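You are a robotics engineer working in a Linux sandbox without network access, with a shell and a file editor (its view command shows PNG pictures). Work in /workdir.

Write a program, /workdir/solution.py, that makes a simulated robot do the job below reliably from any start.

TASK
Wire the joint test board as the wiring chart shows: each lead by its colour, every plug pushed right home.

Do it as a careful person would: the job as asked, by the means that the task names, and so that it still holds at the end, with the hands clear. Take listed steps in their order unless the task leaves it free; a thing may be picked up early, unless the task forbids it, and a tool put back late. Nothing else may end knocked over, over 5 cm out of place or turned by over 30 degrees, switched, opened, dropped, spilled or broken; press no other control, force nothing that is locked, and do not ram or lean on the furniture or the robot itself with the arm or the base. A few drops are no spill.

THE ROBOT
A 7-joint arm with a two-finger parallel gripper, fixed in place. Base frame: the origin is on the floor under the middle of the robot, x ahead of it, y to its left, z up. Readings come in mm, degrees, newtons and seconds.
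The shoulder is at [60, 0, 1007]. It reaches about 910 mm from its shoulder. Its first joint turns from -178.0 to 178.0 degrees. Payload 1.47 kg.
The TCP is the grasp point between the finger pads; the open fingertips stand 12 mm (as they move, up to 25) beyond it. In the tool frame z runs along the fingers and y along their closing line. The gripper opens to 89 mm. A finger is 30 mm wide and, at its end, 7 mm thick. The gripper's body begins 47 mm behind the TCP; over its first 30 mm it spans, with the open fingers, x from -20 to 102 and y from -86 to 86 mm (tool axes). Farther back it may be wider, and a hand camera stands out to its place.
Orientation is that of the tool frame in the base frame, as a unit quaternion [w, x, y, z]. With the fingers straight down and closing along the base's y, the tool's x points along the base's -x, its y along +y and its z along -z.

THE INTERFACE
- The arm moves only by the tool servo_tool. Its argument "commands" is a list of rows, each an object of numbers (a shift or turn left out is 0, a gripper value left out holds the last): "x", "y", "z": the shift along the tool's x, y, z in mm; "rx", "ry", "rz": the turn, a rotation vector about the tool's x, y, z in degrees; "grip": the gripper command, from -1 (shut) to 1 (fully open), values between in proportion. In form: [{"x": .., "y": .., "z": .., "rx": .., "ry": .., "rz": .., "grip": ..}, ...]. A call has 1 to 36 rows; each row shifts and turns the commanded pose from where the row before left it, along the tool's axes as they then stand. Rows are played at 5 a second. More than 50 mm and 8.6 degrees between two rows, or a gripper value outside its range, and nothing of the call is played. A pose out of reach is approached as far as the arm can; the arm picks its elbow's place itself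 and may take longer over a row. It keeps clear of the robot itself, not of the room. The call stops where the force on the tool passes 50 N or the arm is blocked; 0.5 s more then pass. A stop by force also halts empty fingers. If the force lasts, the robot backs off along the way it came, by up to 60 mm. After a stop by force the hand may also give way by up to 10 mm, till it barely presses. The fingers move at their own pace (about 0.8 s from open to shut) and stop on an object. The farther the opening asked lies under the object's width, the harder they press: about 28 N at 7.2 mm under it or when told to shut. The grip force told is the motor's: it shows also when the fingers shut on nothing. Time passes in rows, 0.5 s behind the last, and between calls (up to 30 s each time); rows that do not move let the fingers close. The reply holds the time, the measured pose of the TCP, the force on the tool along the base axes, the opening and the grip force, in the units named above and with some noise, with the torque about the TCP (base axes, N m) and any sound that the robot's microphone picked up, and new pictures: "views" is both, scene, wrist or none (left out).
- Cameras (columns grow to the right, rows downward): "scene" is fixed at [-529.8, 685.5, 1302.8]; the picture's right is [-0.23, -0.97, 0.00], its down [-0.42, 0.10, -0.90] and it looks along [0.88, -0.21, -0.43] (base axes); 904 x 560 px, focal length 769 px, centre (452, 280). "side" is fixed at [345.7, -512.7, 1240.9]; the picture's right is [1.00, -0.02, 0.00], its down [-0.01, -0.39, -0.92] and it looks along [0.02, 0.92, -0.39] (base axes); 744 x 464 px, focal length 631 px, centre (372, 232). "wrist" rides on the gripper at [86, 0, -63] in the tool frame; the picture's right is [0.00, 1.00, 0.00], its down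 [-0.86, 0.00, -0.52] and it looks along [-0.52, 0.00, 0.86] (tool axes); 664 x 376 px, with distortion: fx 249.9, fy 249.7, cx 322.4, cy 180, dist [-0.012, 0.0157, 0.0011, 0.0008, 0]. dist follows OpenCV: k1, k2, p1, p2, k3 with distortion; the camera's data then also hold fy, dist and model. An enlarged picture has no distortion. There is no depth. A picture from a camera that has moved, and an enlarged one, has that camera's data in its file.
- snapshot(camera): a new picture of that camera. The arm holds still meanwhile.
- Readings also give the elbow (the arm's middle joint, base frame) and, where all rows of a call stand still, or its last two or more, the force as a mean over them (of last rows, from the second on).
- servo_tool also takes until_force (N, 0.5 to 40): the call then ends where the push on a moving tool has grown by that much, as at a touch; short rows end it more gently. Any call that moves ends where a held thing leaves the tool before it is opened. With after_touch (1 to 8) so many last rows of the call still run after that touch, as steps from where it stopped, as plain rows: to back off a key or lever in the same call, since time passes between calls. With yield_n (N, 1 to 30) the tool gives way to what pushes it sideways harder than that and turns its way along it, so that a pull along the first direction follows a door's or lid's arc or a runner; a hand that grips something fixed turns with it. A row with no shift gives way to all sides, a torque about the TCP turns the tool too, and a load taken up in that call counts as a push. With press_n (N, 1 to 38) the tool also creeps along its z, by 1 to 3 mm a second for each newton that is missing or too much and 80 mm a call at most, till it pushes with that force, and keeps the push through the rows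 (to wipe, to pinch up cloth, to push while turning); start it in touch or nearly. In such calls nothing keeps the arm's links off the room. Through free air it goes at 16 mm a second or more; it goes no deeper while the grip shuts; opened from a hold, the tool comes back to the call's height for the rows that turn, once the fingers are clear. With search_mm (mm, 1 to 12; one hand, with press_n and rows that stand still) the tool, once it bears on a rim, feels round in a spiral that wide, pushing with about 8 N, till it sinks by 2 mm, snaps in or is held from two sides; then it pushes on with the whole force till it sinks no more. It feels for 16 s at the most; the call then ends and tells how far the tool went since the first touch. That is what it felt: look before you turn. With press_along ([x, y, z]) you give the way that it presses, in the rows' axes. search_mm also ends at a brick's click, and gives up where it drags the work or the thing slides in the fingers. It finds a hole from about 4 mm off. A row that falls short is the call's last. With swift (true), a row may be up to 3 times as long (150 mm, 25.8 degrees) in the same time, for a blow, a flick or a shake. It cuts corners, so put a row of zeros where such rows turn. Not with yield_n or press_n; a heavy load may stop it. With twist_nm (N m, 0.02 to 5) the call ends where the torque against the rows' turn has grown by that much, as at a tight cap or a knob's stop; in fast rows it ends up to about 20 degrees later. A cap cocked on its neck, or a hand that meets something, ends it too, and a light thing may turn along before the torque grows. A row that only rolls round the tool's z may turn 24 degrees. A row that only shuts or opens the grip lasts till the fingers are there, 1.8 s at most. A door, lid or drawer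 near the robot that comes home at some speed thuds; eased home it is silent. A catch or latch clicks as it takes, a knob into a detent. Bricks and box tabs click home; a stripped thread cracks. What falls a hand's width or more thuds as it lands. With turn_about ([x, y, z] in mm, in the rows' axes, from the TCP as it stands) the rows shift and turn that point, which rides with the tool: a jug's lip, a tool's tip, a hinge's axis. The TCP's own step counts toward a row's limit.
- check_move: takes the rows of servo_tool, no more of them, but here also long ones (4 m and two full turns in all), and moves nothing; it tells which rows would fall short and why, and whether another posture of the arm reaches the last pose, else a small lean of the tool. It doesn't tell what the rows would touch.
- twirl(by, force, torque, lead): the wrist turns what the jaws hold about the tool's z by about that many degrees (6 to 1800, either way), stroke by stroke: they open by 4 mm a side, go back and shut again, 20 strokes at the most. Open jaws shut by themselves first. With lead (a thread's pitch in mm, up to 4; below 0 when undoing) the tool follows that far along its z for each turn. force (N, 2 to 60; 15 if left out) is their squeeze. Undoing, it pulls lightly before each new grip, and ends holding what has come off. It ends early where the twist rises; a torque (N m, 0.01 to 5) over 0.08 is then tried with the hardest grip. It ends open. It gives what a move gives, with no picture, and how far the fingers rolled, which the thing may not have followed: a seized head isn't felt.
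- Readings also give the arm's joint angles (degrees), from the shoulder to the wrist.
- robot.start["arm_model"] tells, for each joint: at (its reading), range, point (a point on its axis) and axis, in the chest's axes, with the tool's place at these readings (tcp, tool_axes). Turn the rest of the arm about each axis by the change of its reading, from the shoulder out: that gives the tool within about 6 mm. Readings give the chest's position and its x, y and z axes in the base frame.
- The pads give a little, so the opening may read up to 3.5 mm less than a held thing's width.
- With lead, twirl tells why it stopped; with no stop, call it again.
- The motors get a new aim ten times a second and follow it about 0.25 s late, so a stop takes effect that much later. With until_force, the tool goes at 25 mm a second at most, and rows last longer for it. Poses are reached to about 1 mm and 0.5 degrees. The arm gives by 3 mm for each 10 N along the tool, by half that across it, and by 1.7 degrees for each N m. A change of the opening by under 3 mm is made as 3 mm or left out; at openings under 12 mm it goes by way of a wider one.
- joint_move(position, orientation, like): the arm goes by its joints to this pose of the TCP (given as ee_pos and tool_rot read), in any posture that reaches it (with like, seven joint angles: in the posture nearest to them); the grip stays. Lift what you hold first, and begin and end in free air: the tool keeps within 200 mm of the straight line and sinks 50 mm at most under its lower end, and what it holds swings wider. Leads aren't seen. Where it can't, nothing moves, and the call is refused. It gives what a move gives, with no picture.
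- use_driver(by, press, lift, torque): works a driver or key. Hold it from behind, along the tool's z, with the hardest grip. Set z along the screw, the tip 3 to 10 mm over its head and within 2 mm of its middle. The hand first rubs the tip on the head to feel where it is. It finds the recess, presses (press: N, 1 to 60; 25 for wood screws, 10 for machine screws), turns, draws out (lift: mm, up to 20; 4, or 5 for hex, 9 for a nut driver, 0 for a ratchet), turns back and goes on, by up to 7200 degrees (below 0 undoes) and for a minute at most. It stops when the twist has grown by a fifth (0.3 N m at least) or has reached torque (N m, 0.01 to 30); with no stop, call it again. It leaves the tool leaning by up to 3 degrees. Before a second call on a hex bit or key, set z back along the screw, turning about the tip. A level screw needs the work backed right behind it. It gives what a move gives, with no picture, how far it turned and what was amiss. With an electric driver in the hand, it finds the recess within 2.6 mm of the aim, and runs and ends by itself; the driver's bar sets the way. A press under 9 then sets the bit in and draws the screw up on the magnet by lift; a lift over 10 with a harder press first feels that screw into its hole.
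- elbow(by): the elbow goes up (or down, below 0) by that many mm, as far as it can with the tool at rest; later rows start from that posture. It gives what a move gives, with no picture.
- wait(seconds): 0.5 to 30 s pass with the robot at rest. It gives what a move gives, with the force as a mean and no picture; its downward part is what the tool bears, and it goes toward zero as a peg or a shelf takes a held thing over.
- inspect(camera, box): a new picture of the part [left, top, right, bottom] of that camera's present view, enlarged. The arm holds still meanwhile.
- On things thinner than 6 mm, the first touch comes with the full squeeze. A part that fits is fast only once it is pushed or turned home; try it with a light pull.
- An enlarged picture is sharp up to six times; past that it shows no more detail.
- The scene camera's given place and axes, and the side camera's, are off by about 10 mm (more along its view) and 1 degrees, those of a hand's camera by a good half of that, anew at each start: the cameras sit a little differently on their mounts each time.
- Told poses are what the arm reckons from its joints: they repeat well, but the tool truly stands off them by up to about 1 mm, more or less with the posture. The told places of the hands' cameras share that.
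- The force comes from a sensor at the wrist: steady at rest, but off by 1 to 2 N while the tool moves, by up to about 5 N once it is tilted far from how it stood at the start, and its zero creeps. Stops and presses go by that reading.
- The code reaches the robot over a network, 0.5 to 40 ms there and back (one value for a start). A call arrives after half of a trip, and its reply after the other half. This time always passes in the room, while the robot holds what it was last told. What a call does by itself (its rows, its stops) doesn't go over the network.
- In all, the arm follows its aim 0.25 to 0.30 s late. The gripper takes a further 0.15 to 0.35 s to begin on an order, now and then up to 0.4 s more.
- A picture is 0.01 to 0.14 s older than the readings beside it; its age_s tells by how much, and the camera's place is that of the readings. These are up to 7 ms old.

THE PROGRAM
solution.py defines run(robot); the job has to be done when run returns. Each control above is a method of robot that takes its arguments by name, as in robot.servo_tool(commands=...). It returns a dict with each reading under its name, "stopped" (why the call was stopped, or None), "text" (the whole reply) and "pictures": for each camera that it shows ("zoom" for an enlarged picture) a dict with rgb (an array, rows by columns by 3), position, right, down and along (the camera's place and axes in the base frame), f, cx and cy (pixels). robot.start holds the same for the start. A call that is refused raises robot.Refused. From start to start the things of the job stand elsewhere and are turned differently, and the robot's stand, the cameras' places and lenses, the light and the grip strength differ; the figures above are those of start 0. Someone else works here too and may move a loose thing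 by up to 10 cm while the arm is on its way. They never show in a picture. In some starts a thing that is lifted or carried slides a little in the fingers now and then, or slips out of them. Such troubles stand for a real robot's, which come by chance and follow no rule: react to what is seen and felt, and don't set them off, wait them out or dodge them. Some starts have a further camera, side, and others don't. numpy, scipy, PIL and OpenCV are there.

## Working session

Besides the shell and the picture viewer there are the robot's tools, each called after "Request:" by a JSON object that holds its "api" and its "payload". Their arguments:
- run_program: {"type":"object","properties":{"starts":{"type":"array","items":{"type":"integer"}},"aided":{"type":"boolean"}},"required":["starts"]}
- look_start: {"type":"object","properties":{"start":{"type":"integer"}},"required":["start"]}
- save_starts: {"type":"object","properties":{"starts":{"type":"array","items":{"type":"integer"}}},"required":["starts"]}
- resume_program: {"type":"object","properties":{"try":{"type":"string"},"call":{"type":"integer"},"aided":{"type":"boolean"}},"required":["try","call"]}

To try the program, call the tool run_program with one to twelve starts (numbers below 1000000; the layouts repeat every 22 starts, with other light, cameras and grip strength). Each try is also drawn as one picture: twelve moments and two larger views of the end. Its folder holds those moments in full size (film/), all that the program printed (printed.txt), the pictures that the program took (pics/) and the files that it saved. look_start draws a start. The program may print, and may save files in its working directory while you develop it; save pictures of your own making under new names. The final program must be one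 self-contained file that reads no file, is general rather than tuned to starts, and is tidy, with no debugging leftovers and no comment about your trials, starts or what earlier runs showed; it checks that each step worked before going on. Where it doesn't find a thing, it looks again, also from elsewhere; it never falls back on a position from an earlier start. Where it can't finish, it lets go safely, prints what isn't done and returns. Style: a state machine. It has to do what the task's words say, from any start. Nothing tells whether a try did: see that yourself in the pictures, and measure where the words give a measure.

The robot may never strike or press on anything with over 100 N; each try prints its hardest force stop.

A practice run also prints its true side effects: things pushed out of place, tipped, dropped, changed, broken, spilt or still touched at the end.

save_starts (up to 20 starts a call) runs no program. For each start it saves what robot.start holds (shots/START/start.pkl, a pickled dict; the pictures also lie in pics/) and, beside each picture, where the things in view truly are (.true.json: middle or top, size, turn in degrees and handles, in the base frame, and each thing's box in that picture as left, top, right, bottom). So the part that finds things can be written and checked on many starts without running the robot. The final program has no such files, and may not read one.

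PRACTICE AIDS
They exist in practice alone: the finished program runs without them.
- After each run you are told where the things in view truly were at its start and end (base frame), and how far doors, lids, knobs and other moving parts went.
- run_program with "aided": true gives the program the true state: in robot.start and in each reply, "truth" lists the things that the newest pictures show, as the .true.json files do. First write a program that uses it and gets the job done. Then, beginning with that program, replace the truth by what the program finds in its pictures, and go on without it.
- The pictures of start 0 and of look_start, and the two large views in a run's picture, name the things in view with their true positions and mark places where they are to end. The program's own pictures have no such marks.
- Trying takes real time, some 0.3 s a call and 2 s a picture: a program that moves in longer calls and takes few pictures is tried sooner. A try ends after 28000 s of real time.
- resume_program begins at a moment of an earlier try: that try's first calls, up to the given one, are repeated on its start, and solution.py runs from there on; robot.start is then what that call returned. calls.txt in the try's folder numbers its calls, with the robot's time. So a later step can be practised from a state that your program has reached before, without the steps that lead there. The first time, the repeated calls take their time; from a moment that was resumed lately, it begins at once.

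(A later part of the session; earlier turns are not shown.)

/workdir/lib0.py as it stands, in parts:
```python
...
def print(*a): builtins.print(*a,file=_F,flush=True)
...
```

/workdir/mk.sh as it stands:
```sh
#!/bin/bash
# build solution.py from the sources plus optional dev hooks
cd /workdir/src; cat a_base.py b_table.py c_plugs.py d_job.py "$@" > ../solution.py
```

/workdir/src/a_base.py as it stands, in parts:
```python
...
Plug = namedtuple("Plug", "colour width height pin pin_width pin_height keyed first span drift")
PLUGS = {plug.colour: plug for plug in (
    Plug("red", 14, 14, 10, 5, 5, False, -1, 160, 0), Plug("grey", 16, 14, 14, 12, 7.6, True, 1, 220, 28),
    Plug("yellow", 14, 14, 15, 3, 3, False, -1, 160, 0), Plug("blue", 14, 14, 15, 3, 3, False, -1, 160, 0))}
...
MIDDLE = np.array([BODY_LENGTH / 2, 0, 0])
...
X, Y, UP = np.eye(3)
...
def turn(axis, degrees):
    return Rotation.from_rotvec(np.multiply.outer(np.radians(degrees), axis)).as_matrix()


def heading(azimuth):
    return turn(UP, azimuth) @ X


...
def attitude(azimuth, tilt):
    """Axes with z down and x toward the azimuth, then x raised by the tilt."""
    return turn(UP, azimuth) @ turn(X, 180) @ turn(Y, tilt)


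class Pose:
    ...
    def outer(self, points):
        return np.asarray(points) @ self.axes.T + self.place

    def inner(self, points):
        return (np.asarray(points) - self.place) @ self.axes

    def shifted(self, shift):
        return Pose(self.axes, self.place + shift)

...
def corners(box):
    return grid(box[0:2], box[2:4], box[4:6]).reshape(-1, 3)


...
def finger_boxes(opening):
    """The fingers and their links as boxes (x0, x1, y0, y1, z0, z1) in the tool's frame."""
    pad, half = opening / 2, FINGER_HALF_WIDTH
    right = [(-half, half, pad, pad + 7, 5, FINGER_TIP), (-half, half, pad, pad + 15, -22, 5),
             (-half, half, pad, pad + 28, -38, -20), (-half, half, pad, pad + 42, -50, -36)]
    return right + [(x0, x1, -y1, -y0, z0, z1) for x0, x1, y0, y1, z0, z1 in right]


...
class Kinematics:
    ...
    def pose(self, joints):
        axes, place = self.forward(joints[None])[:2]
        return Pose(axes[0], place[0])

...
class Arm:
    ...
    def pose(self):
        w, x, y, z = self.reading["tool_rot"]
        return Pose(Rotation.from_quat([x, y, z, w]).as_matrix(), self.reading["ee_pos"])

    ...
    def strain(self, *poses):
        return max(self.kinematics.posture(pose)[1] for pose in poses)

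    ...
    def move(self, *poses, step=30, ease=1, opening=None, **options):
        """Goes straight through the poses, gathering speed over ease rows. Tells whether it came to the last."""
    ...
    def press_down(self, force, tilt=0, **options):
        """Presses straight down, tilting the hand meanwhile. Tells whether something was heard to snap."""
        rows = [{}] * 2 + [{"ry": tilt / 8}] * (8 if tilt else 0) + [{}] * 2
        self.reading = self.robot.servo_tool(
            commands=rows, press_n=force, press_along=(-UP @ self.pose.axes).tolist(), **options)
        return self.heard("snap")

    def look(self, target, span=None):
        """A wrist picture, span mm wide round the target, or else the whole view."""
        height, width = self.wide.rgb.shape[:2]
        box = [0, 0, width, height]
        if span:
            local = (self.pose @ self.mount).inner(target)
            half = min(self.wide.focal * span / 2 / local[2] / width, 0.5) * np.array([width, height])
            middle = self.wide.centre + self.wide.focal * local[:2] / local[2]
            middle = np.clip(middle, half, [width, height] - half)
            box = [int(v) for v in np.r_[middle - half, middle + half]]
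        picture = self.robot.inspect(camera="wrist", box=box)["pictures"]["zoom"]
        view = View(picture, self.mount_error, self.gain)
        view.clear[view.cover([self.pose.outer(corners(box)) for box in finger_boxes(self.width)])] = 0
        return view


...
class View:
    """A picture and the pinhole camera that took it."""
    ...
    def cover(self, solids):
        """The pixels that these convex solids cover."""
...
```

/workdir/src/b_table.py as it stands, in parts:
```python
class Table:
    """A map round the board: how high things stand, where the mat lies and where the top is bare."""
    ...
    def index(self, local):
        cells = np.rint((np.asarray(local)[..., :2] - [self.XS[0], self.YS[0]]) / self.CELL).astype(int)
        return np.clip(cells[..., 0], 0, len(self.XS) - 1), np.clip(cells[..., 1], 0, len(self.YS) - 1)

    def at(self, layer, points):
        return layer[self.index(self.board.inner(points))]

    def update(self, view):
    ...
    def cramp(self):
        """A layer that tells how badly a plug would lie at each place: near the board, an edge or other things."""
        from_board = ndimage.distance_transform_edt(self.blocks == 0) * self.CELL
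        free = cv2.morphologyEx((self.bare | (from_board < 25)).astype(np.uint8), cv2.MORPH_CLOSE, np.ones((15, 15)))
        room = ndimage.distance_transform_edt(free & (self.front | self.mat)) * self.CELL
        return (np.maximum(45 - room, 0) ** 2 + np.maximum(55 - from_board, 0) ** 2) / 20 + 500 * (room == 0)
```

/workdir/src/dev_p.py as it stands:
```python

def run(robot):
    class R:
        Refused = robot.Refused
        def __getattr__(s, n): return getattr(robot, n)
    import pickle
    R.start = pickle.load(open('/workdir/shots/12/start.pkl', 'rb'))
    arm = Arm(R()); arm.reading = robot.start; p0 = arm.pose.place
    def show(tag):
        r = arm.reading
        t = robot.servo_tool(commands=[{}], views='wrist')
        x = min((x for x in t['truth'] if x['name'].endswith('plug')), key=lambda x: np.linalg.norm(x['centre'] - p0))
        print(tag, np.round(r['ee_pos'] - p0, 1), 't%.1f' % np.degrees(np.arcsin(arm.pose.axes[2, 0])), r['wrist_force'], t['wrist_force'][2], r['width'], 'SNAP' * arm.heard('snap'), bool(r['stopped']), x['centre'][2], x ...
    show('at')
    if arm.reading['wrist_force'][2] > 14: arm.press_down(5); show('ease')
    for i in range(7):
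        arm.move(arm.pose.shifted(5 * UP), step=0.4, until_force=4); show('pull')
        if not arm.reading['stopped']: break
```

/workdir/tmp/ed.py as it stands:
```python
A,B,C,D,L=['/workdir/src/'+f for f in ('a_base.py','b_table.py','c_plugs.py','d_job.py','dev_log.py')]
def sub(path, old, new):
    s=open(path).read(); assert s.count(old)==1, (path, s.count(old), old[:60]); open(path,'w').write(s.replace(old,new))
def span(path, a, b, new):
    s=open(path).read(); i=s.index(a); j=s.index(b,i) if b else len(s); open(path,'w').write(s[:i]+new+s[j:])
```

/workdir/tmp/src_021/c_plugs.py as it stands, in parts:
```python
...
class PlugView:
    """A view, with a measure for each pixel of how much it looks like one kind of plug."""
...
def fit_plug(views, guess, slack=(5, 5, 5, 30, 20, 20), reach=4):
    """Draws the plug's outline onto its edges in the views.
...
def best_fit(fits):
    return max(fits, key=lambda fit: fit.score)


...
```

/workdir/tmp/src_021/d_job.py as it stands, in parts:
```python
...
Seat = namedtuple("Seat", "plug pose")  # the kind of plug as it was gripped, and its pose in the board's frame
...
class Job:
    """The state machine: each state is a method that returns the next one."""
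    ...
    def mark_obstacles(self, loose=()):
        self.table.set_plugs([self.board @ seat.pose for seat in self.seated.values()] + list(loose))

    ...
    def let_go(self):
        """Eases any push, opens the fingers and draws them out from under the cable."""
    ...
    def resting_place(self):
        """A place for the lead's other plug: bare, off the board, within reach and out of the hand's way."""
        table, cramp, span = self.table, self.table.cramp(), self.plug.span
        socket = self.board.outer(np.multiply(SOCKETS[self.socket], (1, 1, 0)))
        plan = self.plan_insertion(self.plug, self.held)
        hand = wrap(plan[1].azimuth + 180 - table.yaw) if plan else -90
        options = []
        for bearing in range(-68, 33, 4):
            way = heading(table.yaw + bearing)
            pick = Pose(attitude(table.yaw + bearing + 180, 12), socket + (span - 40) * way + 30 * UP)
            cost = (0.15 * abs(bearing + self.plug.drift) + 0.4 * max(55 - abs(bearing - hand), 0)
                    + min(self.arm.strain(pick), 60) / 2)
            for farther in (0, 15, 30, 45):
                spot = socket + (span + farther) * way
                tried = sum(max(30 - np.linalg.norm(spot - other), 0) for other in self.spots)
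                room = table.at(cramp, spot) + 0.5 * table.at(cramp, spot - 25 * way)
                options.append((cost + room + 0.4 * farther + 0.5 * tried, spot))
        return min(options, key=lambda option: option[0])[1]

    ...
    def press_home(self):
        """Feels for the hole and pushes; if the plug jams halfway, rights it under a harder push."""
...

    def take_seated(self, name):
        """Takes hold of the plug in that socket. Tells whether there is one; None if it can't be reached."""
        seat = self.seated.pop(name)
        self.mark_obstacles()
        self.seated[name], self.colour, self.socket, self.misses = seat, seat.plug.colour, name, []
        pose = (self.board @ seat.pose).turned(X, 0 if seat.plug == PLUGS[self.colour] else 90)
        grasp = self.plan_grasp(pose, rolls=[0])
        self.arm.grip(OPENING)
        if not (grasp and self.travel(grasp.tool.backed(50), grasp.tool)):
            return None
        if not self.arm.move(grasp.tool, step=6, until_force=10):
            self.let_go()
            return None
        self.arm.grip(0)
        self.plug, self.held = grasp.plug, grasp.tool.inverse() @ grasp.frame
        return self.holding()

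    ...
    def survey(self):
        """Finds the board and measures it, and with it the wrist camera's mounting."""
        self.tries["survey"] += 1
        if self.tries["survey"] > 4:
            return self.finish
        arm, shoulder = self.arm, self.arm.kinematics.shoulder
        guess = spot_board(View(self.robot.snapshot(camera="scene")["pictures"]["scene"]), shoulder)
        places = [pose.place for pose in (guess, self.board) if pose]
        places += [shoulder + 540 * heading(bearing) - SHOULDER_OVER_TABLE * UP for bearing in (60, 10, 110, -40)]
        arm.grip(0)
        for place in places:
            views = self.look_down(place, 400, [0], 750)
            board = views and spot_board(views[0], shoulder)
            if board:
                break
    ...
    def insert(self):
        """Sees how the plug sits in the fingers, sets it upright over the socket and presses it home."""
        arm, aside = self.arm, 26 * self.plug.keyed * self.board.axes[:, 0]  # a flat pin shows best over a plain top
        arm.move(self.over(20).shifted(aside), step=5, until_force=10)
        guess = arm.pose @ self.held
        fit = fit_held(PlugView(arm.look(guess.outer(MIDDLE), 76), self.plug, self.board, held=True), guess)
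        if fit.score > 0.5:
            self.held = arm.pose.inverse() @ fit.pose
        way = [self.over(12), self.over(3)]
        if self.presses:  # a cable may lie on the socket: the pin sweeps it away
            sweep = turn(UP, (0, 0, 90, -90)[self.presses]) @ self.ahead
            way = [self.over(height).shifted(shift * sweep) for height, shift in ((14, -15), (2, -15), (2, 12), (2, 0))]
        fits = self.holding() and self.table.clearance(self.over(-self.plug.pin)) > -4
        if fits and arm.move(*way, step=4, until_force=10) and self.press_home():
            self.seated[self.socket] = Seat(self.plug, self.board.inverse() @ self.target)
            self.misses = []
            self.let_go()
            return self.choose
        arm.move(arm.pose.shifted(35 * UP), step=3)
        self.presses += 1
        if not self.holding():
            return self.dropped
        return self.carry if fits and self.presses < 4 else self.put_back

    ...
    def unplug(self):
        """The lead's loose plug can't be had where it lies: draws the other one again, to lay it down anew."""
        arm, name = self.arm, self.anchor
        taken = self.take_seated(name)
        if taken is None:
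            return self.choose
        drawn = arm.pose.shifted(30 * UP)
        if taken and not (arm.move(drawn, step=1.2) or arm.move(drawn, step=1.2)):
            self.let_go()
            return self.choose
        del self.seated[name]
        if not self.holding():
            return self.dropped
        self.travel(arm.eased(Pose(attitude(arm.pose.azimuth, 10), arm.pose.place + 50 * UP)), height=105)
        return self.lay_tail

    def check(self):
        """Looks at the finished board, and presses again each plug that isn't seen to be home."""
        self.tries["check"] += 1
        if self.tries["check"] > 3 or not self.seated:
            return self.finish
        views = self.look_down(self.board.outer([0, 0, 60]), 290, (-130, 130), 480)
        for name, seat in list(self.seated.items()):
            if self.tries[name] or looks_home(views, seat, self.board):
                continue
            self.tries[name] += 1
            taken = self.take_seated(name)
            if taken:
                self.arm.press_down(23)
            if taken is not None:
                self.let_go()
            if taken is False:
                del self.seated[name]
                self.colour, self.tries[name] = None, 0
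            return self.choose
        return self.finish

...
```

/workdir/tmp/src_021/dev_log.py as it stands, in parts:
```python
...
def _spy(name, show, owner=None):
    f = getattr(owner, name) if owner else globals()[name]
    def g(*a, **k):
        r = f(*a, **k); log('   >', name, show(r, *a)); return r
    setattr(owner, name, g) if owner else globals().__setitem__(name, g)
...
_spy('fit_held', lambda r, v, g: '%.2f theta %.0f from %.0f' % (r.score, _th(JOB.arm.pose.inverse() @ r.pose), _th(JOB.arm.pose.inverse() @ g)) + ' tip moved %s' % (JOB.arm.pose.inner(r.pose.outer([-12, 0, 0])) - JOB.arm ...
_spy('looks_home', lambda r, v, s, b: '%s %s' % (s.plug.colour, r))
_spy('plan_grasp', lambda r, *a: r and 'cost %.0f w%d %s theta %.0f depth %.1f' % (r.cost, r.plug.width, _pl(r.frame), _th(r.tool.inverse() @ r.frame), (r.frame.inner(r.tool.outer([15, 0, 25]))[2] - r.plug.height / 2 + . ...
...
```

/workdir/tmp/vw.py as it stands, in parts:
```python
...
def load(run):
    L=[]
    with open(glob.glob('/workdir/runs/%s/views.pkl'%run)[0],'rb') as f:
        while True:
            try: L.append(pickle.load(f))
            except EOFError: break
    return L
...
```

Request:
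{"api": "resume_program", "payload": {"try": "023_start78", "call": 98, "aided": true}}

```text
start 78: the program ran to its end; ended at 213 s after 17 calls; force stops 0; side effects: jb red lead a is still touched; picture: runs/027_start78/film.png
truly, at the start (base frame, mm): red lead middle [458.0, 278.0, 761.0]; red plug middle [375.0, 226.0, 765.0], turned -44.0 degrees; red plug middle [409.0, 192.0, 765.0], turned -44.0 degrees; grey lead middle [323.0, 409.0, 761.0]; grey plug middle [238.0, 355.0, 765.0], turned -44.0 degrees; grey plug middle [273.0, 321.0, 765.0], turned -44.0 degrees; yellow lead middle [391.0, 343.0, 761.0]; yellow plug middle [306.0, 289.0, 765.0], turned -44.0 degrees; yellow plug middle [340.0, 256.0, 765.0], turned -44.0 degrees; blue lead middle [527.0, 213.0, 761.0]; blue plug middle [441.0, 159.0, 765.0], turned -44.0 degrees; blue plug middle [476.0, 126.0, 765.0], turned -44.0 degrees; kitting board middle [404.0, 289.0, 754.0], turned -44.0 degrees; joint test board middle [115.0, 586.0, 777.0], turned -68.0 degrees; violet test lamp cord middle [544.0, 428.0, 756.0]
truly, at the end (base frame, mm): red lead middle [77.0, 719.0, 880.0]; red plug middle [128.0, 692.0, 819.0], turned -114.0 degrees; red plug middle [29.0, 666.0, 809.0], turned -77.0 degrees; grey lead middle [323.0, 409.0, 761.0]; grey plug middle [238.0, 355.0, 765.0], turned -44.0 degrees; grey plug middle [273.0, 322.0, 765.0], turned -44.0 degrees; yellow lead middle [391.0, 343.0, 761.0]; yellow plug middle [305.0, 289.0, 765.0], turned -44.0 degrees; yellow plug middle [340.0, 256.0, 765.0], turned -44.0 degrees; blue lead middle [527.0, 213.0, 761.0]; blue plug middle [441.0, 159.0, 765.0], turned -44.0 degrees; blue plug middle [475.0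, 126.0, 765.0], turned -44.0 degrees; joint test board middle [115.0, 586.0, 777.0], turned -68.0 degrees; wiring chart middle [223.0, 886.0, 883.0], turned -46.0 degrees; violet test lamp middle [475.0, 708.0, 792.0], turned -173.0 degrees; test lamp switch middle [479.0, 676.0, 779.0], turned to 7.0 degrees (shut -7.0, open 7.0)
truly, parts that move: test lamp switch turns from -7 (shut) to 7 (open) degrees: 7 at the start, 7 to 7 on the way, 7 at the end
at [0. 0. 0.] t62.0 [-6.2, -2.0, 29.5] 29.6 14.0 SNAP False 819.0 1
ease [0.5 0.6 0.5] t60.6 [-4.8, 11.6, 4.8] 4.7 14.0  False 819.0 3
pull [0.4 0.5 0.5] t60.9 [2.2, 2.9, 1.5] 1.6 14.0  True 819.0 2
pull [0.4 0.6 0.5] t60.9 [2.0, 1.3, 0.0] 0.6 14.0  True 819.0 2
pull [0.4 0.6 0.5] t60.7 [1.9, 1.3, -0.2] 0.4 14.0  True 819.0 2
pull [0.4 0.6 0.6] t60.7 [2.0, 1.2, 0.0] 0.6 14.0  True 819.0 2
pull [0.4 0.6 0.6] t60.7 [2.3, 0.9, -0.1] 0.5 14.0  True 819.0 2
pull [0.4 0.6 0.6] t60.7 [2.1, 0.9, 0.0] 0.4 14.0  True 819.0 2
pull [0.4 0.6 0.6] t60.7 [2.2, 1.2, 0.0] 0.5 14.0  True 819.0 2
```

Request:
{"api": "resume_program", "payload": {"try": "023_start78", "call": 132, "aided": true}}

```text
start 78: the program ran to its end; ended at 293 s after 15 calls; force stops 0; side effects: jb grey lead b is still touched; jb grey lead is still touched; picture: runs/028_start78/film.png
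truly, at the start (base frame, mm): red lead middle [458.0, 278.0, 761.0]; red plug middle [375.0, 226.0, 765.0], turned -44.0 degrees; red plug middle [409.0, 192.0, 765.0], turned -44.0 degrees; grey lead middle [323.0, 409.0, 761.0]; grey plug middle [238.0, 355.0, 765.0], turned -44.0 degrees; grey plug middle [273.0, 321.0, 765.0], turned -44.0 degrees; yellow lead middle [391.0, 343.0, 761.0]; yellow plug middle [306.0, 289.0, 765.0], turned -44.0 degrees; yellow plug middle [340.0, 256.0, 765.0], turned -44.0 degrees; blue lead middle [527.0, 213.0, 761.0]; blue plug middle [441.0, 159.0, 765.0], turned -44.0 degrees; blue plug middle [476.0, 126.0, 765.0], turned -44.0 degrees; kitting board middle [404.0, 289.0, 754.0], turned -44.0 degrees; joint test board middle [115.0, 586.0, 777.0], turned -68.0 degrees; violet test lamp cord middle [544.0, 428.0, 756.0]
truly, at the end (base frame, mm): red lead middle [77.0, 717.0, 881.0]; red plug middle [128.0, 691.0, 819.0], turned -112.0 degrees; red plug middle [29.0, 666.0, 809.0], turned -77.0 degrees; grey lead middle [166.0, 523.0, 829.0]; grey plug middle [252.0, 439.0, 764.0], turned 49.0 degrees; grey plug middle [161.0, 605.0, 817.0], turned -70.0 degrees; yellow lead middle [391.0, 343.0, 761.0]; yellow plug middle [305.0, 289.0, 765.0], turned -45.0 degrees; yellow plug middle [340.0, 256.0, 765.0], turned -44.0 degrees; blue lead middle [527.0, 213.0, 761.0]; blue plug middle [441.0, 159.0, 765.0], turned -44.0 degrees; blue plug middle [475.0, 126.0, 765.0], turned -44.0 degrees; joint test board middle [115.0, 586.0, 777.0], turned -68.0 degrees; wiring chart middle [223.0, 886.0, 883.0], turned -46.0 degrees; test lamp switch middle [479.0, 676.0, 779.0], turned to 7.0 degrees (shut -7.0, open 7.0);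 violet test lamp middle [475.0, 708.0, 792.0], turned -173.0 degrees
truly, parts that move: test lamp switch turns from -7 (shut) to 7 (open) degrees: 7 at the start, 7 to 7 on the way, 7 at the end
at [0. 0. 0.] t64.7 [0.7, 2.3, 2.8] 2.9 16.0 SNAP True 817.0 1
pull [0.1 0.1 0.1] t64.5 [0.2, 1.3, 0.5] 1.3 16.0  True 817.0 1
pull [0.1 0.1 0.1] t64.5 [0.5, 1.2, 0.9] 1.4 16.0  True 817.0 1
pull [0.1 0.1 0.1] t64.5 [0.1, 1.0, 0.6] 1.3 16.0  True 817.0 1
pull [0.1 0.1 0.1] t64.5 [0.2, 0.8, 0.4] 1.5 16.0  True 817.0 1
pull [0.1 0.1 0.1] t64.5 [0.1, 1.1, 0.6] 1.3 16.0  True 817.0 1
pull [0.1 0.  0.1] t64.5 [0.2, 1.2, 1.0] 1.3 16.0  True 817.0 1
pull [0.1 0.  0.2] t64.5 [0.3, 1.0, 0.7] 1.5 16.0  True 817.0 1
```

Request:
{"api": "resume_program", "payload": {"try": "023_start78", "call": 197, "aided": true}}

```text
start 78: the program ran to its end; ended at 422 s after 15 calls; force stops 0; side effects: jb yellow lead a is still touched; picture: runs/029_start78/film.png
truly, at the start (base frame, mm): red lead middle [458.0, 278.0, 761.0]; red plug middle [375.0, 226.0, 765.0], turned -44.0 degrees; red plug middle [409.0, 192.0, 765.0], turned -44.0 degrees; grey lead middle [323.0, 409.0, 761.0]; grey plug middle [238.0, 355.0, 765.0], turned -44.0 degrees; grey plug middle [273.0, 321.0, 765.0], turned -44.0 degrees; yellow lead middle [391.0, 343.0, 761.0]; yellow plug middle [306.0, 289.0, 765.0], turned -44.0 degrees; yellow plug middle [340.0, 256.0, 765.0], turned -44.0 degrees; blue lead middle [527.0, 213.0, 761.0]; blue plug middle [441.0, 159.0, 765.0], turned -44.0 degrees; blue plug middle [476.0, 126.0, 765.0], turned -44.0 degrees; kitting board middle [404.0, 289.0, 754.0], turned -44.0 degrees; joint test board middle [115.0, 586.0, 777.0],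 turned -68.0 degrees; violet test lamp cord middle [544.0, 428.0, 756.0]
truly, at the end (base frame, mm): red lead middle [77.0, 717.0, 881.0]; red plug middle [127.0, 691.0, 819.0], turned -112.0 degrees; red plug middle [29.0, 666.0, 809.0], turned -77.0 degrees; grey lead middle [124.0, 640.0, 862.0]; grey plug middle [49.0, 616.0, 805.0], turned -69.0 degrees; grey plug middle [161.0, 605.0, 817.0], turned -70.0 degrees; yellow lead middle [172.0, 494.0, 819.0]; yellow plug middle [92.0, 507.0, 805.0], turned -69.0 degrees; yellow plug middle [153.0, 383.0, 761.0], turned -17.0 degrees; blue lead middle [527.0, 213.0, 761.0]; blue plug middle [441.0, 159.0, 765.0], turned -44.0 degrees; blue plug middle [476.0, 125.0, 765.0], turned -44.0 degrees; joint test board middle [115.0, 586.0, 777.0], turned -68.0 degrees; kitting board middle [404.0, 288.0, 754.0], turned -44.0 degrees; wiring chart middle [223.0, 886.0, 883.0], turned -46.0 degrees; kitting board middle [247.0, 600.0, 450.0], turned -45.0 degrees
truly, parts that move: test lamp switch turns from -7 (shut) to 7 (open) degrees: 7 at the start, 7 to 7 on the way, 7 at the end; tracker power switch turns from -7 (shut) to 7 (open) degrees: -7 at the start, -7 to -7 on the way, -7 at the end
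at [0. 0. 0.] t63.9 [1.1, 1.9, 2.5] 2.4 14.0 SNAP True 805.0 0
pull [0. 0. 0.] t63.8 [0.7, 0.8, 1.0] 1.6 14.0  True 805.0 0
pull [0.  0.  0.1] t63.9 [0.3, 0.7, 0.8] 1.2 14.0  True 805.0 0
pull [0.  0.  0.1] t63.8 [0.3, 0.9, 0.6] 1.6 14.0  True 805.0 0
pull [0.  0.  0.1] t63.8 [0.1, 0.8, 0.8] 1.8 14.0  True 805.0 0
pull [0.  0.  0.1] t63.8 [0.1, 0.8, 0.6] 1.8 14.0  True 805.0 0
pull [0.  0.  0.1] t63.8 [0.1, 0.6, 0.9] 1.6 14.0  True 805.0 0
pull [0.  0.  0.1] t63.8 [0.3, 0.7, 0.6] 1.7 14.0  True 805.0 0
```

```bash
cd /workdir && python3 - <<'E'
s=open('src/dev_p.py').read()
s=s[:s.index("    if arm.reading['wrist_force']")]+'''    arm.move(arm.pose.shifted(5 * UP), step=0.4, until_force=4); show('relax')
    for f in (4, 6, 8, 10, 13, 16, 20, 25):
        arm.move(arm.pose.shifted(8 * UP), step=0.4, until_force=f); show('pull%d' % f)
        if not arm.reading['stopped']: break
'''
open('src/dev_p.py','w').write(s)
E
./mk.sh dev_p.py
```

```text
(no output)
```

Request:
{"api": "resume_program", "payload": {"try": "023_start78", "call": 62, "aided": true}}

```text
start 78: the program ran to its end; ended at 137 s after 11 calls; force stops 0; side effects: jb red lead b is still touched; picture: runs/030_start78/film.png
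truly, at the start (base frame, mm): red lead middle [458.0, 278.0, 761.0]; red plug middle [375.0, 226.0, 765.0], turned -44.0 degrees; red plug middle [409.0, 192.0, 765.0], turned -44.0 degrees; grey lead middle [323.0, 409.0, 761.0]; grey plug middle [238.0, 355.0, 765.0], turned -44.0 degrees; grey plug middle [273.0, 321.0, 765.0], turned -44.0 degrees; yellow lead middle [391.0, 343.0, 761.0]; yellow plug middle [306.0, 289.0, 765.0], turned -44.0 degrees; yellow plug middle [340.0, 256.0, 765.0], turned -44.0 degrees; blue lead middle [527.0, 213.0, 761.0]; blue plug middle [441.0, 159.0, 765.0], turned -44.0 degrees; blue plug middle [476.0, 126.0, 765.0], turned -44.0 degrees; kitting board middle [404.0, 289.0, 754.0], turned -44.0 degrees; joint test board middle [115.0, 586.0, 777.0], turned -68.0 degrees; violet test lamp cord middle [544.0, 428.0, 756.0]
truly, at the end (base frame, mm): red lead middle [44.0, 673.0, 821.0]; red plug middle [-28.0, 578.0, 764.0], turned -118.0 degrees; red plug middle [30.0, 668.0, 820.0], turned -73.0 degrees; grey lead middle [323.0, 409.0, 761.0]; grey plug middle [238.0, 355.0, 765.0], turned -44.0 degrees; grey plug middle [273.0, 322.0, 765.0], turned -44.0 degrees; yellow lead middle [391.0, 343.0, 761.0]; yellow plug middle [305.0, 289.0, 765.0], turned -44.0 degrees; yellow plug middle [340.0, 256.0, 765.0], turned -44.0 degrees; blue lead middle [527.0, 213.0, 761.0]; blue plug middle [441.0, 159.0, 765.0], turned -44.0 degrees; blue plug middle [475.0, 126.0, 765.0], turned -44.0 degrees; joint test board middle [115.0, 586.0, 777.0], turned -68.0 degrees; wiring chart middle [223.0, 886.0, 883.0], turned -46.0 degrees
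at [0. 0. 0.] t61.0 [0.1, -12.1, 30.9] 31.0 14.4 SNAP False 807.0 3
relax [-0.2  0.   0.5] t61.4 [0.4, 1.3, 3.6] 3.7 14.0  True 808.0 3
pull4 [-0.2 -0.1  2.3] t61.3 [-0.1, 0.9, 2.8] 4.3 14.0  True 809.0 3
pull6 [-0.2  0.   2.8] t61.3 [-0.5, 0.7, -0.5] 0.8 14.0  True 810.0 3
pull8 [0.1 0.2 7.7] t61.2 [-0.5, -1.2, 5.5] 6.0 14.0  True 815.0 2
pull10 [ 0.3  0.9 12.9] t61.2 [0.2, 1.7, 2.2] 2.3 14.0  False 820.0 2
```

Request:
{"api": "resume_program", "payload": {"try": "023_start78", "call": 98, "aided": true}}

```text
start 78: the program ran to its end; ended at 216 s after 13 calls; force stops 0; side effects: jb red lead a is still touched; picture: runs/031_start78/film.png
truly, at the start (base frame, mm): red lead middle [458.0, 278.0, 761.0]; red plug middle [375.0, 226.0, 765.0], turned -44.0 degrees; red plug middle [409.0, 192.0, 765.0], turned -44.0 degrees; grey lead middle [323.0, 409.0, 761.0]; grey plug middle [238.0, 355.0, 765.0], turned -44.0 degrees; grey plug middle [273.0, 321.0, 765.0], turned -44.0 degrees; yellow lead middle [391.0, 343.0, 761.0]; yellow plug middle [306.0, 289.0, 765.0], turned -44.0 degrees; yellow plug middle [340.0, 256.0, 765.0], turned -44.0 degrees; blue lead middle [527.0, 213.0, 761.0]; blue plug middle [441.0, 159.0, 765.0], turned -44.0 degrees; blue plug middle [476.0, 126.0, 765.0], turned -44.0 degrees; kitting board middle [404.0, 289.0, 754.0], turned -44.0 degrees; joint test board middle [115.0, 586.0, 777.0], turned -68.0 degrees; violet test lamp cord middle [544.0, 428.0, 756.0]
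truly, at the end (base frame, mm): red lead middle [74.0, 719.0, 886.0]; red plug middle [128.0, 691.0, 837.0], turned -115.0 degrees; red plug middle [29.0, 666.0, 809.0], turned -77.0 degrees; grey lead middle [323.0, 409.0, 761.0]; grey plug middle [238.0, 355.0, 765.0], turned -44.0 degrees; grey plug middle [273.0, 322.0, 765.0], turned -44.0 degrees; yellow lead middle [391.0, 343.0, 761.0]; yellow plug middle [305.0, 289.0, 765.0], turned -44.0 degrees; yellow plug middle [340.0, 256.0, 765.0], turned -44.0 degrees; blue lead middle [527.0, 213.0, 761.0]; blue plug middle [441.0, 159.0, 765.0], turned -44.0 degrees; blue plug middle [475.0, 126.0, 765.0], turned -44.0 degrees; joint test board middle [115.0, 586.0, 777.0], turned -68.0 degrees; wiring chart middle [223.0, 886.0, 883.0], turned -46.0 degrees; violet test lamp middle [475.0, 708.0, 792.0], turned -173.0 degrees; test lamp switch middle [479.0, 676.0, 779.0], turned to 7.0 degrees (shut -7.0, open 7.0)
truly, parts that move: test lamp switch turns from -7 (shut) to 7 (open) degrees: 7 at the start, 7 to 7 on the way, 7 at the end
at [0. 0. 0.] t62.0 [-6.2, -2.0, 29.5] 29.6 14.0 SNAP False 819.0 1
relax [0.  0.  0.1] t61.9 [2.0, 1.8, 2.0] 1.4 14.0  True 819.0 1
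pull4 [0.  0.  0.2] t61.8 [1.9, 1.7, -0.1] 0.6 14.0  True 819.0 1
pull6 [0.  0.1 0.3] t61.8 [1.8, 0.5, -1.4] -0.3 14.0  True 819.0 1
pull8 [0.1 0.  0.3] t61.4 [1.9, 0.4, -2.4] -0.9 14.0  True 819.0 1
pull10 [0.4 0.6 9.3] t61.9 [2.3, 2.3, 1.5] 2.4 14.0  True 828.0 2
pull13 [ 1.  -0.1 17.7] t61.9 [2.9, 1.7, 1.1] 0.9 14.0  False 837.0 2
```

Request:
{"api": "resume_program", "payload": {"try": "023_start78", "call": 132, "aided": true}}

```text
start 78: the program ran to its end; ended at 292 s after 11 calls; force stops 0; side effects: jb grey lead b is still touched; picture: runs/032_start78/film.png
truly, at the start (base frame, mm): red lead middle [458.0, 278.0, 761.0]; red plug middle [375.0, 226.0, 765.0], turned -44.0 degrees; red plug middle [409.0, 192.0, 765.0], turned -44.0 degrees; grey lead middle [323.0, 409.0, 761.0]; grey plug middle [238.0, 355.0, 765.0], turned -44.0 degrees; grey plug middle [273.0, 321.0, 765.0], turned -44.0 degrees; yellow lead middle [391.0, 343.0, 761.0]; yellow plug middle [306.0, 289.0, 765.0], turned -44.0 degrees; yellow plug middle [340.0, 256.0, 765.0], turned -44.0 degrees; blue lead middle [527.0, 213.0, 761.0]; blue plug middle [441.0, 159.0, 765.0], turned -44.0 degrees; blue plug middle [476.0, 126.0, 765.0], turned -44.0 degrees; kitting board middle [404.0, 289.0, 754.0], turned -44.0 degrees; joint test board middle [115.0, 586.0, 777.0], turned -68.0 degrees; violet test lamp cord middle [544.0, 428.0, 756.0]
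truly, at the end (base frame, mm): red lead middle [77.0, 717.0, 881.0]; red plug middle [128.0, 690.0, 819.0], turned -112.0 degrees; red plug middle [29.0, 666.0, 809.0], turned -77.0 degrees; grey lead middle [167.0, 524.0, 837.0]; grey plug middle [251.0, 439.0, 764.0], turned 51.0 degrees; grey plug middle [162.0, 607.0, 830.0], turned -70.0 degrees; yellow lead middle [391.0, 343.0, 761.0]; yellow plug middle [305.0, 289.0, 765.0], turned -45.0 degrees; yellow plug middle [340.0, 256.0, 765.0], turned -44.0 degrees; blue lead middle [527.0, 213.0, 761.0]; blue plug middle [441.0, 159.0, 765.0], turned -44.0 degrees; blue plug middle [475.0, 126.0, 765.0], turned -44.0 degrees; joint test board middle [115.0, 586.0, 777.0], turned -68.0 degrees; wiring chart middle [223.0, 886.0, 883.0], turned -46.0 degrees; test lamp switch middle [479.0, 676.0, 779.0], turned to 7.0 degrees (shut -7.0, open 7.0); violet test lamp middle [475.0, 708.0, 792.0], turned -173.0 degrees
truly, parts that move: test lamp switch turns from -7 (shut) to 7 (open) degrees: 7 at the start, 7 to 7 on the way, 7 at the end
at [0. 0. 0.] t64.7 [0.7, 2.3, 2.8] 2.7 16.0 SNAP True 817.0 1
relax [0.1 0.1 0.1] t64.5 [0.2, 1.3, 0.5] 1.3 16.0  True 817.0 1
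pull4 [0.1 0.1 0.1] t64.5 [-0.1, 1.1, 0.2] 1.1 16.0  True 817.0 1
pull6 [0.1 0.1 0.1] t64.5 [-0.2, 0.4, -0.7] 0.7 16.0  True 817.0 1
pull8 [0.2 0.1 0.2] t64.5 [-0.6, 0.3, -1.6] 0.4 16.0  True 817.0 1
pull10 [ 0.6  2.  12.5] t65.1 [1.2, 1.5, 5.1] 4.8 16.0  False 830.0 1
```

Request:
{"api": "resume_program", "payload": {"try": "023_start78", "call": 197, "aided": true}}

```text
start 78: the program ran to its end; ended at 420 s after 11 calls; force stops 0; side effects: jb yellow lead a is still touched; picture: runs/033_start78/film.png
truly, at the start (base frame, mm): red lead middle [458.0, 278.0, 761.0]; red plug middle [375.0, 226.0, 765.0], turned -44.0 degrees; red plug middle [409.0, 192.0, 765.0], turned -44.0 degrees; grey lead middle [323.0, 409.0, 761.0]; grey plug middle [238.0, 355.0, 765.0], turned -44.0 degrees; grey plug middle [273.0, 321.0, 765.0], turned -44.0 degrees; yellow lead middle [391.0, 343.0, 761.0]; yellow plug middle [306.0, 289.0, 765.0], turned -44.0 degrees; yellow plug middle [340.0, 256.0, 765.0], turned -44.0 degrees; blue lead middle [527.0, 213.0, 761.0]; blue plug middle [441.0, 159.0, 765.0], turned -44.0 degrees; blue plug middle [476.0, 126.0, 765.0], turned -44.0 degrees; kitting board middle [404.0, 289.0, 754.0], turned -44.0 degrees; joint test board middle [115.0, 586.0, 777.0], turned -68.0 degrees; violet test lamp cord middle [544.0, 428.0, 756.0]
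truly, at the end (base frame, mm): red lead middle [77.0, 717.0, 881.0]; red plug middle [127.0, 691.0, 819.0], turned -112.0 degrees; red plug middle [29.0, 666.0, 809.0], turned -77.0 degrees; grey lead middle [124.0, 640.0, 862.0]; grey plug middle [49.0, 616.0, 805.0], turned -69.0 degrees; grey plug middle [161.0, 605.0, 817.0], turned -70.0 degrees; yellow lead middle [171.0, 494.0, 823.0]; yellow plug middle [92.0, 508.0, 817.0], turned -69.0 degrees; yellow plug middle [151.0, 385.0, 759.0], turned -20.0 degrees; blue lead middle [527.0, 213.0, 761.0]; blue plug middle [441.0, 159.0, 765.0], turned -44.0 degrees; blue plug middle [476.0, 125.0, 765.0], turned -44.0 degrees; joint test board middle [115.0, 586.0, 777.0], turned -68.0 degrees; kitting board middle [404.0, 288.0, 754.0], turned -44.0 degrees; wiring chart middle [223.0, 886.0, 883.0], turned -46.0 degrees; kitting board middle [247.0, 600.0, 450.0], turned -45.0 degrees
at [0. 0. 0.] t63.9 [1.1, 1.9, 2.5] 2.4 14.0 SNAP True 805.0 0
relax [0. 0. 0.] t63.8 [0.8, 0.8, 1.1] 1.6 14.0  True 805.0 0
pull4 [0.  0.  0.1] t63.8 [0.0, 0.8, 0.6] 1.6 14.0  True 805.0 0
pull6 [0.  0.  0.1] t63.8 [-0.1, 0.7, 0.0] 0.9 14.0  True 805.0 0
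pull8 [0.2 0.1 0.3] t63.5 [0.1, 0.0, 0.0] 0.8 14.0  True 805.0 0
pull10 [ 0.   0.3 11.6] t64.2 [-0.4, -2.7, 1.9] 2.1 14.0  False 817.0 1
```

```bash
cd /workdir/tmp && python3 - <<'E'
from ed import *
sub(A, '''    def look(self, target, span=None):
''', '''    def pull_up(self, force):
        """Rises by a few mm at most, till that force is felt. Such a stop leaves the hand unloaded."""
        self.move(self.pose.shifted(6 * UP), step=0.4, until_force=force)

    def look(self, target, span=None):
''')
sub(D, '''            arm.press_down(5)
''', '''            arm.pull_up(4)
''')
sub(D, '''    def take_seated(self, name):
''', '''    def is_fast(self):
        """Whether the plug in the fingers stays in its socket under a light pull."""
        height = self.arm.pose.place[2]
        self.arm.pull_up(4)
        self.arm.pull_up(5)
        return self.arm.pose.place[2] < height + 1.2

    def take_seated(self, name):
''')
sub(D, "and self.press_home():", "and self.press_home() and self.is_fast():")
sub(D, '"""Looks at the finished board, and presses again each plug that isn\'t seen to be home."""', '"""Looks at the finished board, and tries each plug that isn\'t seen to be home."""')
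span(D, "            taken = self.take_seated(name)\n            if taken:\n                self.arm.press_down(23)", "        return self.finish\n\n    def finish", '''            taken = self.take_seated(name)
            if taken is None:
                continue
            if taken and self.is_fast():
                self.let_go()
                return self.check
            del self.seated[name]
            self.tries[name] = 0
            return self.carry if taken else self.dropped
''')
sub(L, "_spy('looks_home'", "_spy('is_fast', lambda r, j: r, Job)\n_spy('looks_home'")
E
cd /workdir; python3 tmp/sm.py 023_start104 | grep -E "gre|UNPL" | cut -c1-300;  python3 tmp/sm.py 023_start88 | grep -E "gre|UNPL" | cut -c1-300; for r in runs/023_*; do python3 tmp/sm.py $(basename $r) | grep -E "gre DRIV" | tail -1| cut -c1-120; done; grep -n "looks_home" -l tmp/t*.py
```

```text
164 gre JOIN F[0.88 [208,-179,15]L2;0.84 [163,-160,18]L-10] +3 +4 (c6 th28 d1.5 w15.9) spot[218,19] S:[-0.6 -0.2 -0. ] sw-0 H0.85/26 SNAP
247 gre DRIV F[0.76 [181,216,9]L6] UNPLUG <pop> spot[211,-11] S:[-0. -0.2 -0. ] sw-0 H0.88/29 SNAP
333 gre DRIV F[0.84 [230,181,8]L-0] UNPLUG <pop> spot[220,50] S:[-0.5 -0.1 -0. ] sw-0 H0.86/28 SNAP
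420 gre DRIV F[0.80 [199,221,10]L-3] UNPLUG <pop> spot[215,-46] S:[-0.4 -0.1 -0. ] sw-0 H0.86/28 SNAP
507 gre DRIV F[0.95 [265,54,9]L6] +3 +4 (c7 th28 d1.5 w15.9) S:[-0.1 -0.7 -0. ] sw-0 H0.82/27 SNAP
161 gre JOIN F[0.93 [211,-173,16]L2;0.80 [168,-151,18]L-10] +3 +4 (c7 th28 d0.0 w16.0) spot[218,19] S:[-1. -1.4] sw0 H0.82/27 SNAP
241 gre DRIV F[0.86 [196,202,9]L7] UNPLUG <pop> spot[211,-11] S:[-0.6 -1.4] sw0 H0.85/28 SNAP
327 gre DRIV F[0.90 [202,22,10]L7] +3 +4 (c4 th28 d4.5 w16.0) S:[ 0.1 -0.5] sw0 H0.81/26 SNAP
507 gre DRIV F[0.95 [265,54,9]L6] +3 +4 (c7 th28 d1.5 w15.9) S:[-0.1 -0.7 -0. ] sw-0 H0.82/27 SNAP
250 gre DRIV F[0.83 [212,48,21]L13;0.57 [3,51,61]L-27] +3 +4 (c17 th28 d6.0 w13.9) S:[ 0.2 -0.1 -0. ] sw90 H0.86/28 SNAP
265 gre DRIV F[0.81 [201,19,17]L-1] +3 +4 (c17 th28 d0.0 w13.9) S:[-0.3 0.4 -0. ] sw90 H0.80/28 SNAP
262 gre DRIV F[0.89 [253,79,15]L6] +3 +4 (c4 th28 d1.5 w16.0) S:[ 0.4 -3.] sw0 H0.84/28 SNAP
277 gre DRIV F[0.92 [188,71,15]L25] +3 +4 (c2 th28 d6.0 w16.0) S:[-0.3 -0.1 -0. ] sw0 H0.86/27 SNAP
251 gre DRIV F[0.92 [253,72,16]L7] +3 +4 (c7 th28 d-0.0 w16.5) S:[ 0.3 -0.3 -0. ] sw0 H0.88/25 SNAP
256 gre DRIV F[0.95 [251,91,16]L8] +3 +4 (c5 th28 d3.0 w16.0) S:[ 0.3 -0.3 -0. ] sw0 H0.89/26 SNAP
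327 gre DRIV F[0.90 [202,22,10]L7] +3 +4 (c4 th28 d4.5 w16.0) S:[ 0.1 -0.5] sw0 H0.81/26 SNAP
```

```bash
cd /workdir/tmp && cat > t40.py <<'E'
import sys,pickle,numpy as np,glob,os,cv2
from vw import load
G={}; exec(''.join(open('/workdir/src/'+f).read() for f in('a_base.py','b_table.py','c_plugs.py','d_job.py')),G); globals().update(G)
np.set_printoptions(precision=0,suppress=True,linewidth=200)
def view(d):
    rgb=cv2.imdecode(d['png'],1)
    ax,pl=d['told']; pic=dict(rgb=rgb,right=ax[:,0],down=ax[:,1],along=ax[:,2],position=pl,f=d['f'],cx=d['centre'][0],cy=d['centre'][1])
    v=View(pic,Pose(*d['err']),d['gain']); tool=Pose(*d['tool'])
    v.clear[v.cover([tool.outer(corners(b)) for b in finger_boxes(d['width'])])]=0
    return v
def job(run,upto):
    L=load(run)
    class R: start=pickle.load(open('/workdir/shots/%d/start.pkl'%(int(run.split('start')[1])%22),'rb'))
    j=Job(R); j.board=Pose(*L[-1]['board']); j.table=Table(j.board)
    for d in L:
        if d['state'] in('map_table','find') or d['n']==0: j.table.update(view(d) if d['n'] else view({**d,'err':L[-1]['err'],'gain':L[-1]['gain']}))
        if upto(d): break
    j.seated={k:Seat(Plug(*p),Pose(*q)) for k,(p,q) in d['seated'].items()}; j.colour,j.socket=d['colour'],d['socket']; j.mark_obstacles()
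    return j,d
if __name__=='__main__':
  for run in sys.argv[1:]:
    j,d=job(run,lambda d:d['state']=='carry' and d['colour']=='grey'); j.plug=PLUGS['grey']; j.held=Pose(*d['held'])
    t=j.table; cr=t.cramp(); so=j.board.outer([0,50,0]); print(run,'yaw %.0f'%t.yaw, j.board.inner(j.resting_place()))
    B=range(-44,25,8); print('   b',np.array(B))
    print('   strain',np.array([j.arm.strain(Pose(attitude(t.yaw+b+180,12),so+180*heading(t.yaw+b)+30*UP)) for b in B]))
    print('   room',np.array([t.at(cr,so+220*heading(t.yaw+b))+.5*t.at(cr,so+195*heading(t.yaw+b)) for b in B]), 'mat',np.array([t.at(t.mat,so+220*heading(t.yaw+b)) for b in B])*1)
E
python3 t40.py 023_start104 023_start88 023_start72 023_start75 023_start78 023_start68 023_start81
```

```text
023_start104 yaw -22 [218.  19.   0.]
   b [-44 -36 -28 -20 -12  -4   4  12  20]
   strain [ 0.  0.  0.  0.  0.  0.  7. inf inf]
   room [152.  56.  16.   4.   1.   0.   0.   1.  28.] mat [0 1 1 1 1 0 0 0 0]
023_start88 yaw -19 [218.  19.   0.]
   b [-44 -36 -28 -20 -12  -4   4  12  20]
   strain [1. 0. 0. 0. 0. 0. 0. 0. 7.]
   room [152.  56.  16.   4.   1.   0.   0.   1.  28.] mat [0 1 1 1 0 0 0 0 0]
023_start72 yaw -39 [218.  19.   0.]
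   b [-44 -36 -28 -20 -12  -4   4  12  20]
   strain [2. 0. 0. 0. 0. 0. 0. 0. 9.]
   room [152.  56.  16.   4.   1.   0.   0.   1.  28.] mat [0 0 0 1 1 1 1 1 0]
023_start75 yaw -59 [218.  19.   0.]
   b [-44 -36 -28 -20 -12  -4   4  12  20]
   strain [6. 6. 4. 2. 1. 0. 0. 0. 0.]
   room [152.  56.  16.   4.   1.   0.   0.   1.  28.] mat [0 0 0 0 1 1 1 1 0]
023_start78 yaw -68 [218.  19.   0.]
   b [-44 -36 -28 -20 -12  -4   4  12  20]
   strain [6. 6. 6. 6. 6. 4. 2. 1. 0.]
   room [152.  56.  16.   4.   1.   0.   0.   1.  18.] mat [0 0 0 0 0 0 1 1 1]
023_start68 yaw -42 [218.  19.   0.]
   b [-44 -36 -28 -20 -12  -4   4  12  20]
   strain [ 1.  0.  0.  0.  0.  0.  0. 10. inf]
   room [152.  56.  16.   4.   1.   0.   0.   1.  28.] mat [0 0 1 1 1 1 1 1 0]
023_start81 yaw -35 [218.  19.   0.]
   b [-44 -36 -28 -20 -12  -4   4  12  20]
   strain [6. 5. 3. 1. 0. 0. 0. 0. 0.]
   room [152.  56.  16.   4.   1.   0.   0.   1.  28.] mat [0 1 1 1 1 1 1 1 0]
```

```bash
cd /workdir/tmp && python3 - <<'E'
from ed import *
sub(D, '''            for farther in (0, 15, 30, 45):
''', '''            slide = socket + turn(UP, drift * np.array([0.4, 0.7, 1])) @ (span * way)
            if drift and not table.at(table.mat, slide).any():  # only the mat stops it from sliding far round
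                cost += 20
            for farther in (0, 15, 30, 45):
''')
sub(D, "table, cramp, span = self.table, self.table.cramp(), self.plug.span", "table, cramp, span, drift = self.table, self.table.cramp(), self.plug.span, self.plug.drift")
sub(D, "abs(bearing + self.plug.drift)", "abs(bearing + drift)")
E
python3 t40.py 023_start104 023_start88 023_start72 023_start75 023_start78 023_start68 023_start81 020_start30 021_start62 021_start33 2>&1| grep yaw
cat > t41.py <<'E'
from t40 import *
from multiprocessing import Pool
def one(run):
    L=load(run); C=[d for d in L if d['state']=='check' and d['span']==480][:2]; 
    if not C: return []
    d=C[0]; board=Pose(*d['board']); V=[view(c) for c in C]; out=[]
    for k,(p,q) in d['seated'].items():
        plug=Plug(*p) if len(p)==len(Plug._fields) else PLUGS[p[0]]._replace(width=p[1],height=p[2]); home=board@Pose(*q)
        views=[PlugView(v,plug._replace(keyed=False),board) for v in V]
        fit=best_fit(fit_plug(views,home.shifted(r*UP),(3,1.5,1.5,10,3,3),3) for r in(0,5))
        out.append((run,k,fit.score,fit.pose.place[2]-home.place[2],fit.pose.outer(MIDDLE)[2]-home.outer(MIDDLE)[2],np.degrees(np.arccos(fit.pose.axes[2,0]))))
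    return out
runs=[os.path.basename(r) for p in('020','021','023') for r in sorted(glob.glob('/workdir/runs/%s_*'%p))]
with Pool(4) as P: R=P.map(one,runs)
for r in R:
    if r: print(r[0][0],' '.join('%s %.2f %+.1f %.0f|'%(k[:3],s,z,t) for _,k,s,z,_,t in r))
E
python3 t41.py
```

```text
023_start104 yaw -22 [215. -46.   0.]
023_start88 yaw -19 [207. -60.   0.]
023_start72 yaw -39 [218.  19.   0.]
023_start75 yaw -59 [218.  19.   0.]
023_start78 yaw -68 [218.  19.   0.]
023_start68 yaw -42 [218.  19.   0.]
023_start81 yaw -35 [218.  19.   0.]
020_start23 POW 0.80 -0.1 1| 24  0.93 -0.0 1| JOI 0.62 -0.8 2| DRI 0.70 +0.2 0| FOR 0.77 -0.3 3| CH  0.92 +0.9 1| CUR 0.87 +0.5 1| CH  0.73 +0.1 3|
020_start27 POW 0.84 +0.1 2| 24  0.83 +1.1 1| JOI 0.71 -1.1 1| DRI 0.74 -0.1 1| FOR 0.91 -0.0 1| CH  0.88 +0.1 2| CUR 0.80 +1.1 0| CH  0.59 +0.8 2|
020_start29 POW 0.94 +0.0 2| 24  0.94 +0.1 0| JOI 0.74 -1.9 1| DRI 0.76 +0.2 2| FOR 0.76 +0.5 2| CH  0.93 +1.3 0| CUR 0.87 +1.6 0| CH  0.87 +1.2 2|
020_start32 POW 0.81 +0.5 1| 24  0.91 -0.4 1| JOI 0.69 -1.7 3| DRI 0.70 +0.1 1| FOR 0.92 -0.7 2| CH  0.85 +0.6 1| CUR 0.82 -0.5 1| CH  0.72 -0.0 1|
020_start38 POW 0.75 +1.3 3| 24  0.92 +0.4 0| JOI 0.70 -0.8 2| DRI 0.71 +1.1 2| CH  0.89 +0.6 1| CUR 0.92 +1.2 1| FOR 0.72 -0.6 0| CH  0.78 -0.7 1|
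020_start41 POW 0.83 +1.4 1| 24  0.94 +0.9 0| JOI 0.68 -1.5 0| DRI 0.72 +0.0 1| FOR 0.78 +0.7 3| CH  0.93 +0.7 1| CUR 0.86 +0.1 0| CH  0.79 +0.7 3|
020_start42 POW 0.92 -0.2 1| 24  0.92 +0.2 0| JOI 0.68 -0.5 2| DRI 0.65 -0.0 2| FOR 0.79 -0.5 1| CH  0.92 +0.8 0| CUR 0.86 +1.5 1| CH  0.89 +0.4 1|
020_start47 POW 0.80 +1.3 3| 24  0.90 +0.4 1| JOI 0.66 +1.3 3| DRI 0.73 +0.8 0| FOR 0.85 -0.8 1| CH  0.92 +1.8 0| CUR 0.88 +1.7 2| CH  0.86 +0.6 4|
021_start33 POW 0.82 -0.0 2| 24  0.89 +0.5 1| JOI 0.54 -0.9 11| DRI 0.75 +0.3 1| CH  0.90 +0.1 1| CUR 0.79 +1.2 0| CH  0.58 -0.4 2| FOR 0.90 +0.4 2|
021_start39 POW 0.84 -0.2 1| 24  0.88 +0.5 1| JOI 0.65 -1.6 1| DRI 0.58 +0.9 1| CH  0.71 +1.6 1| CUR 0.67 +1.7 0| CH  0.81 -0.1 1| FOR 0.89 -0.3 2|
021_start44 POW 0.82 +0.3 2| 24  0.86 +1.3 1| JOI 0.59 -2.1 8| DRI 0.74 +0.6 2| CH  0.86 +0.1 0| CUR 0.83 +2.0 1| CH  0.61 +0.8 2| FOR 0.87 +0.2 2|
021_start51 POW 0.77 +0.6 2| 24  0.91 +1.0 1| JOI 0.65 +0.8 3| DRI 0.71 +0.1 1| CH  0.80 +1.4 1| CUR 0.66 +1.7 1| CH  0.81 +0.1 2| FOR 0.79 +0.6 2|
021_start56 POW 0.77 +1.2 1| 24  0.69 +1.2 0| JOI 0.58 -0.0 0| DRI 0.70 +0.2 1| CH  0.67 +4.1 1| CUR 0.90 +0.4 1| CH  0.88 -0.2 2| FOR 0.65 +1.8 6|
021_start60 POW 0.76 +1.6 2| 24  0.85 +0.8 1| JOI 0.57 +1.5 3| DRI 0.73 -0.0 1| CH  0.85 +0.9 0| CUR 0.89 +2.1 0| CH  0.62 +0.5 2| FOR 0.83 +2.9 1|
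021_start62 POW 0.77 +0.9 2| 24  0.91 +0.3 1| JOI 0.59 -2.3 10| DRI 0.71 +0.2 2| CH  0.86 +1.3 2| CUR 0.79 +1.6 2| CH  0.76 -0.4 2| FOR 0.90 +0.1 1|
021_start64 POW 0.85 +0.1 3| 24  0.93 +0.6 1| JOI 0.66 -1.4 3| DRI 0.71 +0.7 2| CH  0.82 +1.3 1| CUR 0.62 -0.5 2| CH  0.81 +0.3 2| FOR 0.71 +0.2 1|
023_start104 POW 0.73 +1.3 1| 24  0.93 +0.2 1| JOI 0.57 -0.7 2| DRI 0.74 -0.7 2| CH  0.86 +0.0 1| CUR 0.89 -0.1 1| CH  0.60 +0.6 3| FOR 0.86 -0.1 1|
023_start68 POW 0.80 -0.6 3| 24  0.89 +0.3 1| JOI 0.58 -1.6 0| DRI 0.66 +0.5 1| CH  0.86 +1.0 1| CUR 0.72 +2.4 1| CH  0.61 -0.1 3| FOR 0.77 +0.2 1|
023_start72 POW 0.81 -0.0 2| 24  0.90 +0.7 1| JOI 0.61 -0.3 1| DRI 0.65 +0.3 1| CH  0.70 +1.4 1| CUR 0.88 +1.8 1| CH  0.68 +0.3 2| FOR 0.87 -0.3 1|
023_start75 POW 0.85 +0.6 2| 24  0.93 +3.0 0| JOI 0.64 +1.1 2| DRI 0.69 -3.5 1| CH  0.80 -0.8 1| CUR 0.71 -1.1 3| CH  0.88 -1.5 2| FOR 0.93 -0.5 2|
023_start78 POW 0.73 +2.3 1| 24  0.78 +1.3 2| JOI 0.69 +0.0 1| DRI 0.78 +0.4 0| CH  0.93 +0.9 1| CUR 0.71 +1.5 2| CH  0.89 -0.2 2| FOR 0.80 +0.4 2|
023_start79 POW 0.82 +0.7 0| 24  0.93 +0.6 1| JOI 0.66 -0.2 1| DRI 0.72 -0.0 2| CH  0.78 +0.6 0| CUR 0.84 +0.4 1| CH  0.90 +0.0 1| FOR 0.92 -0.5 2|
023_start81 POW 0.80 -0.5 1| 24  0.94 +0.3 1| JOI 0.68 -0.3 3| DRI 0.66 -0.0 0| CH  0.80 +0.2 1| CUR 0.77 +0.4 0| CH  0.66 -0.1 1| FOR 0.94 -0.5 2|
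023_start88 POW 0.79 -0.1 2| 24  0.78 +0.5 1| JOI 0.55 +0.4 6| DRI 0.73 +1.3 2| CH  0.79 +1.6 2| CUR 0.77 +1.2 1| CH  0.75 -0.1 2| FOR 0.83 +0.6 1|
```

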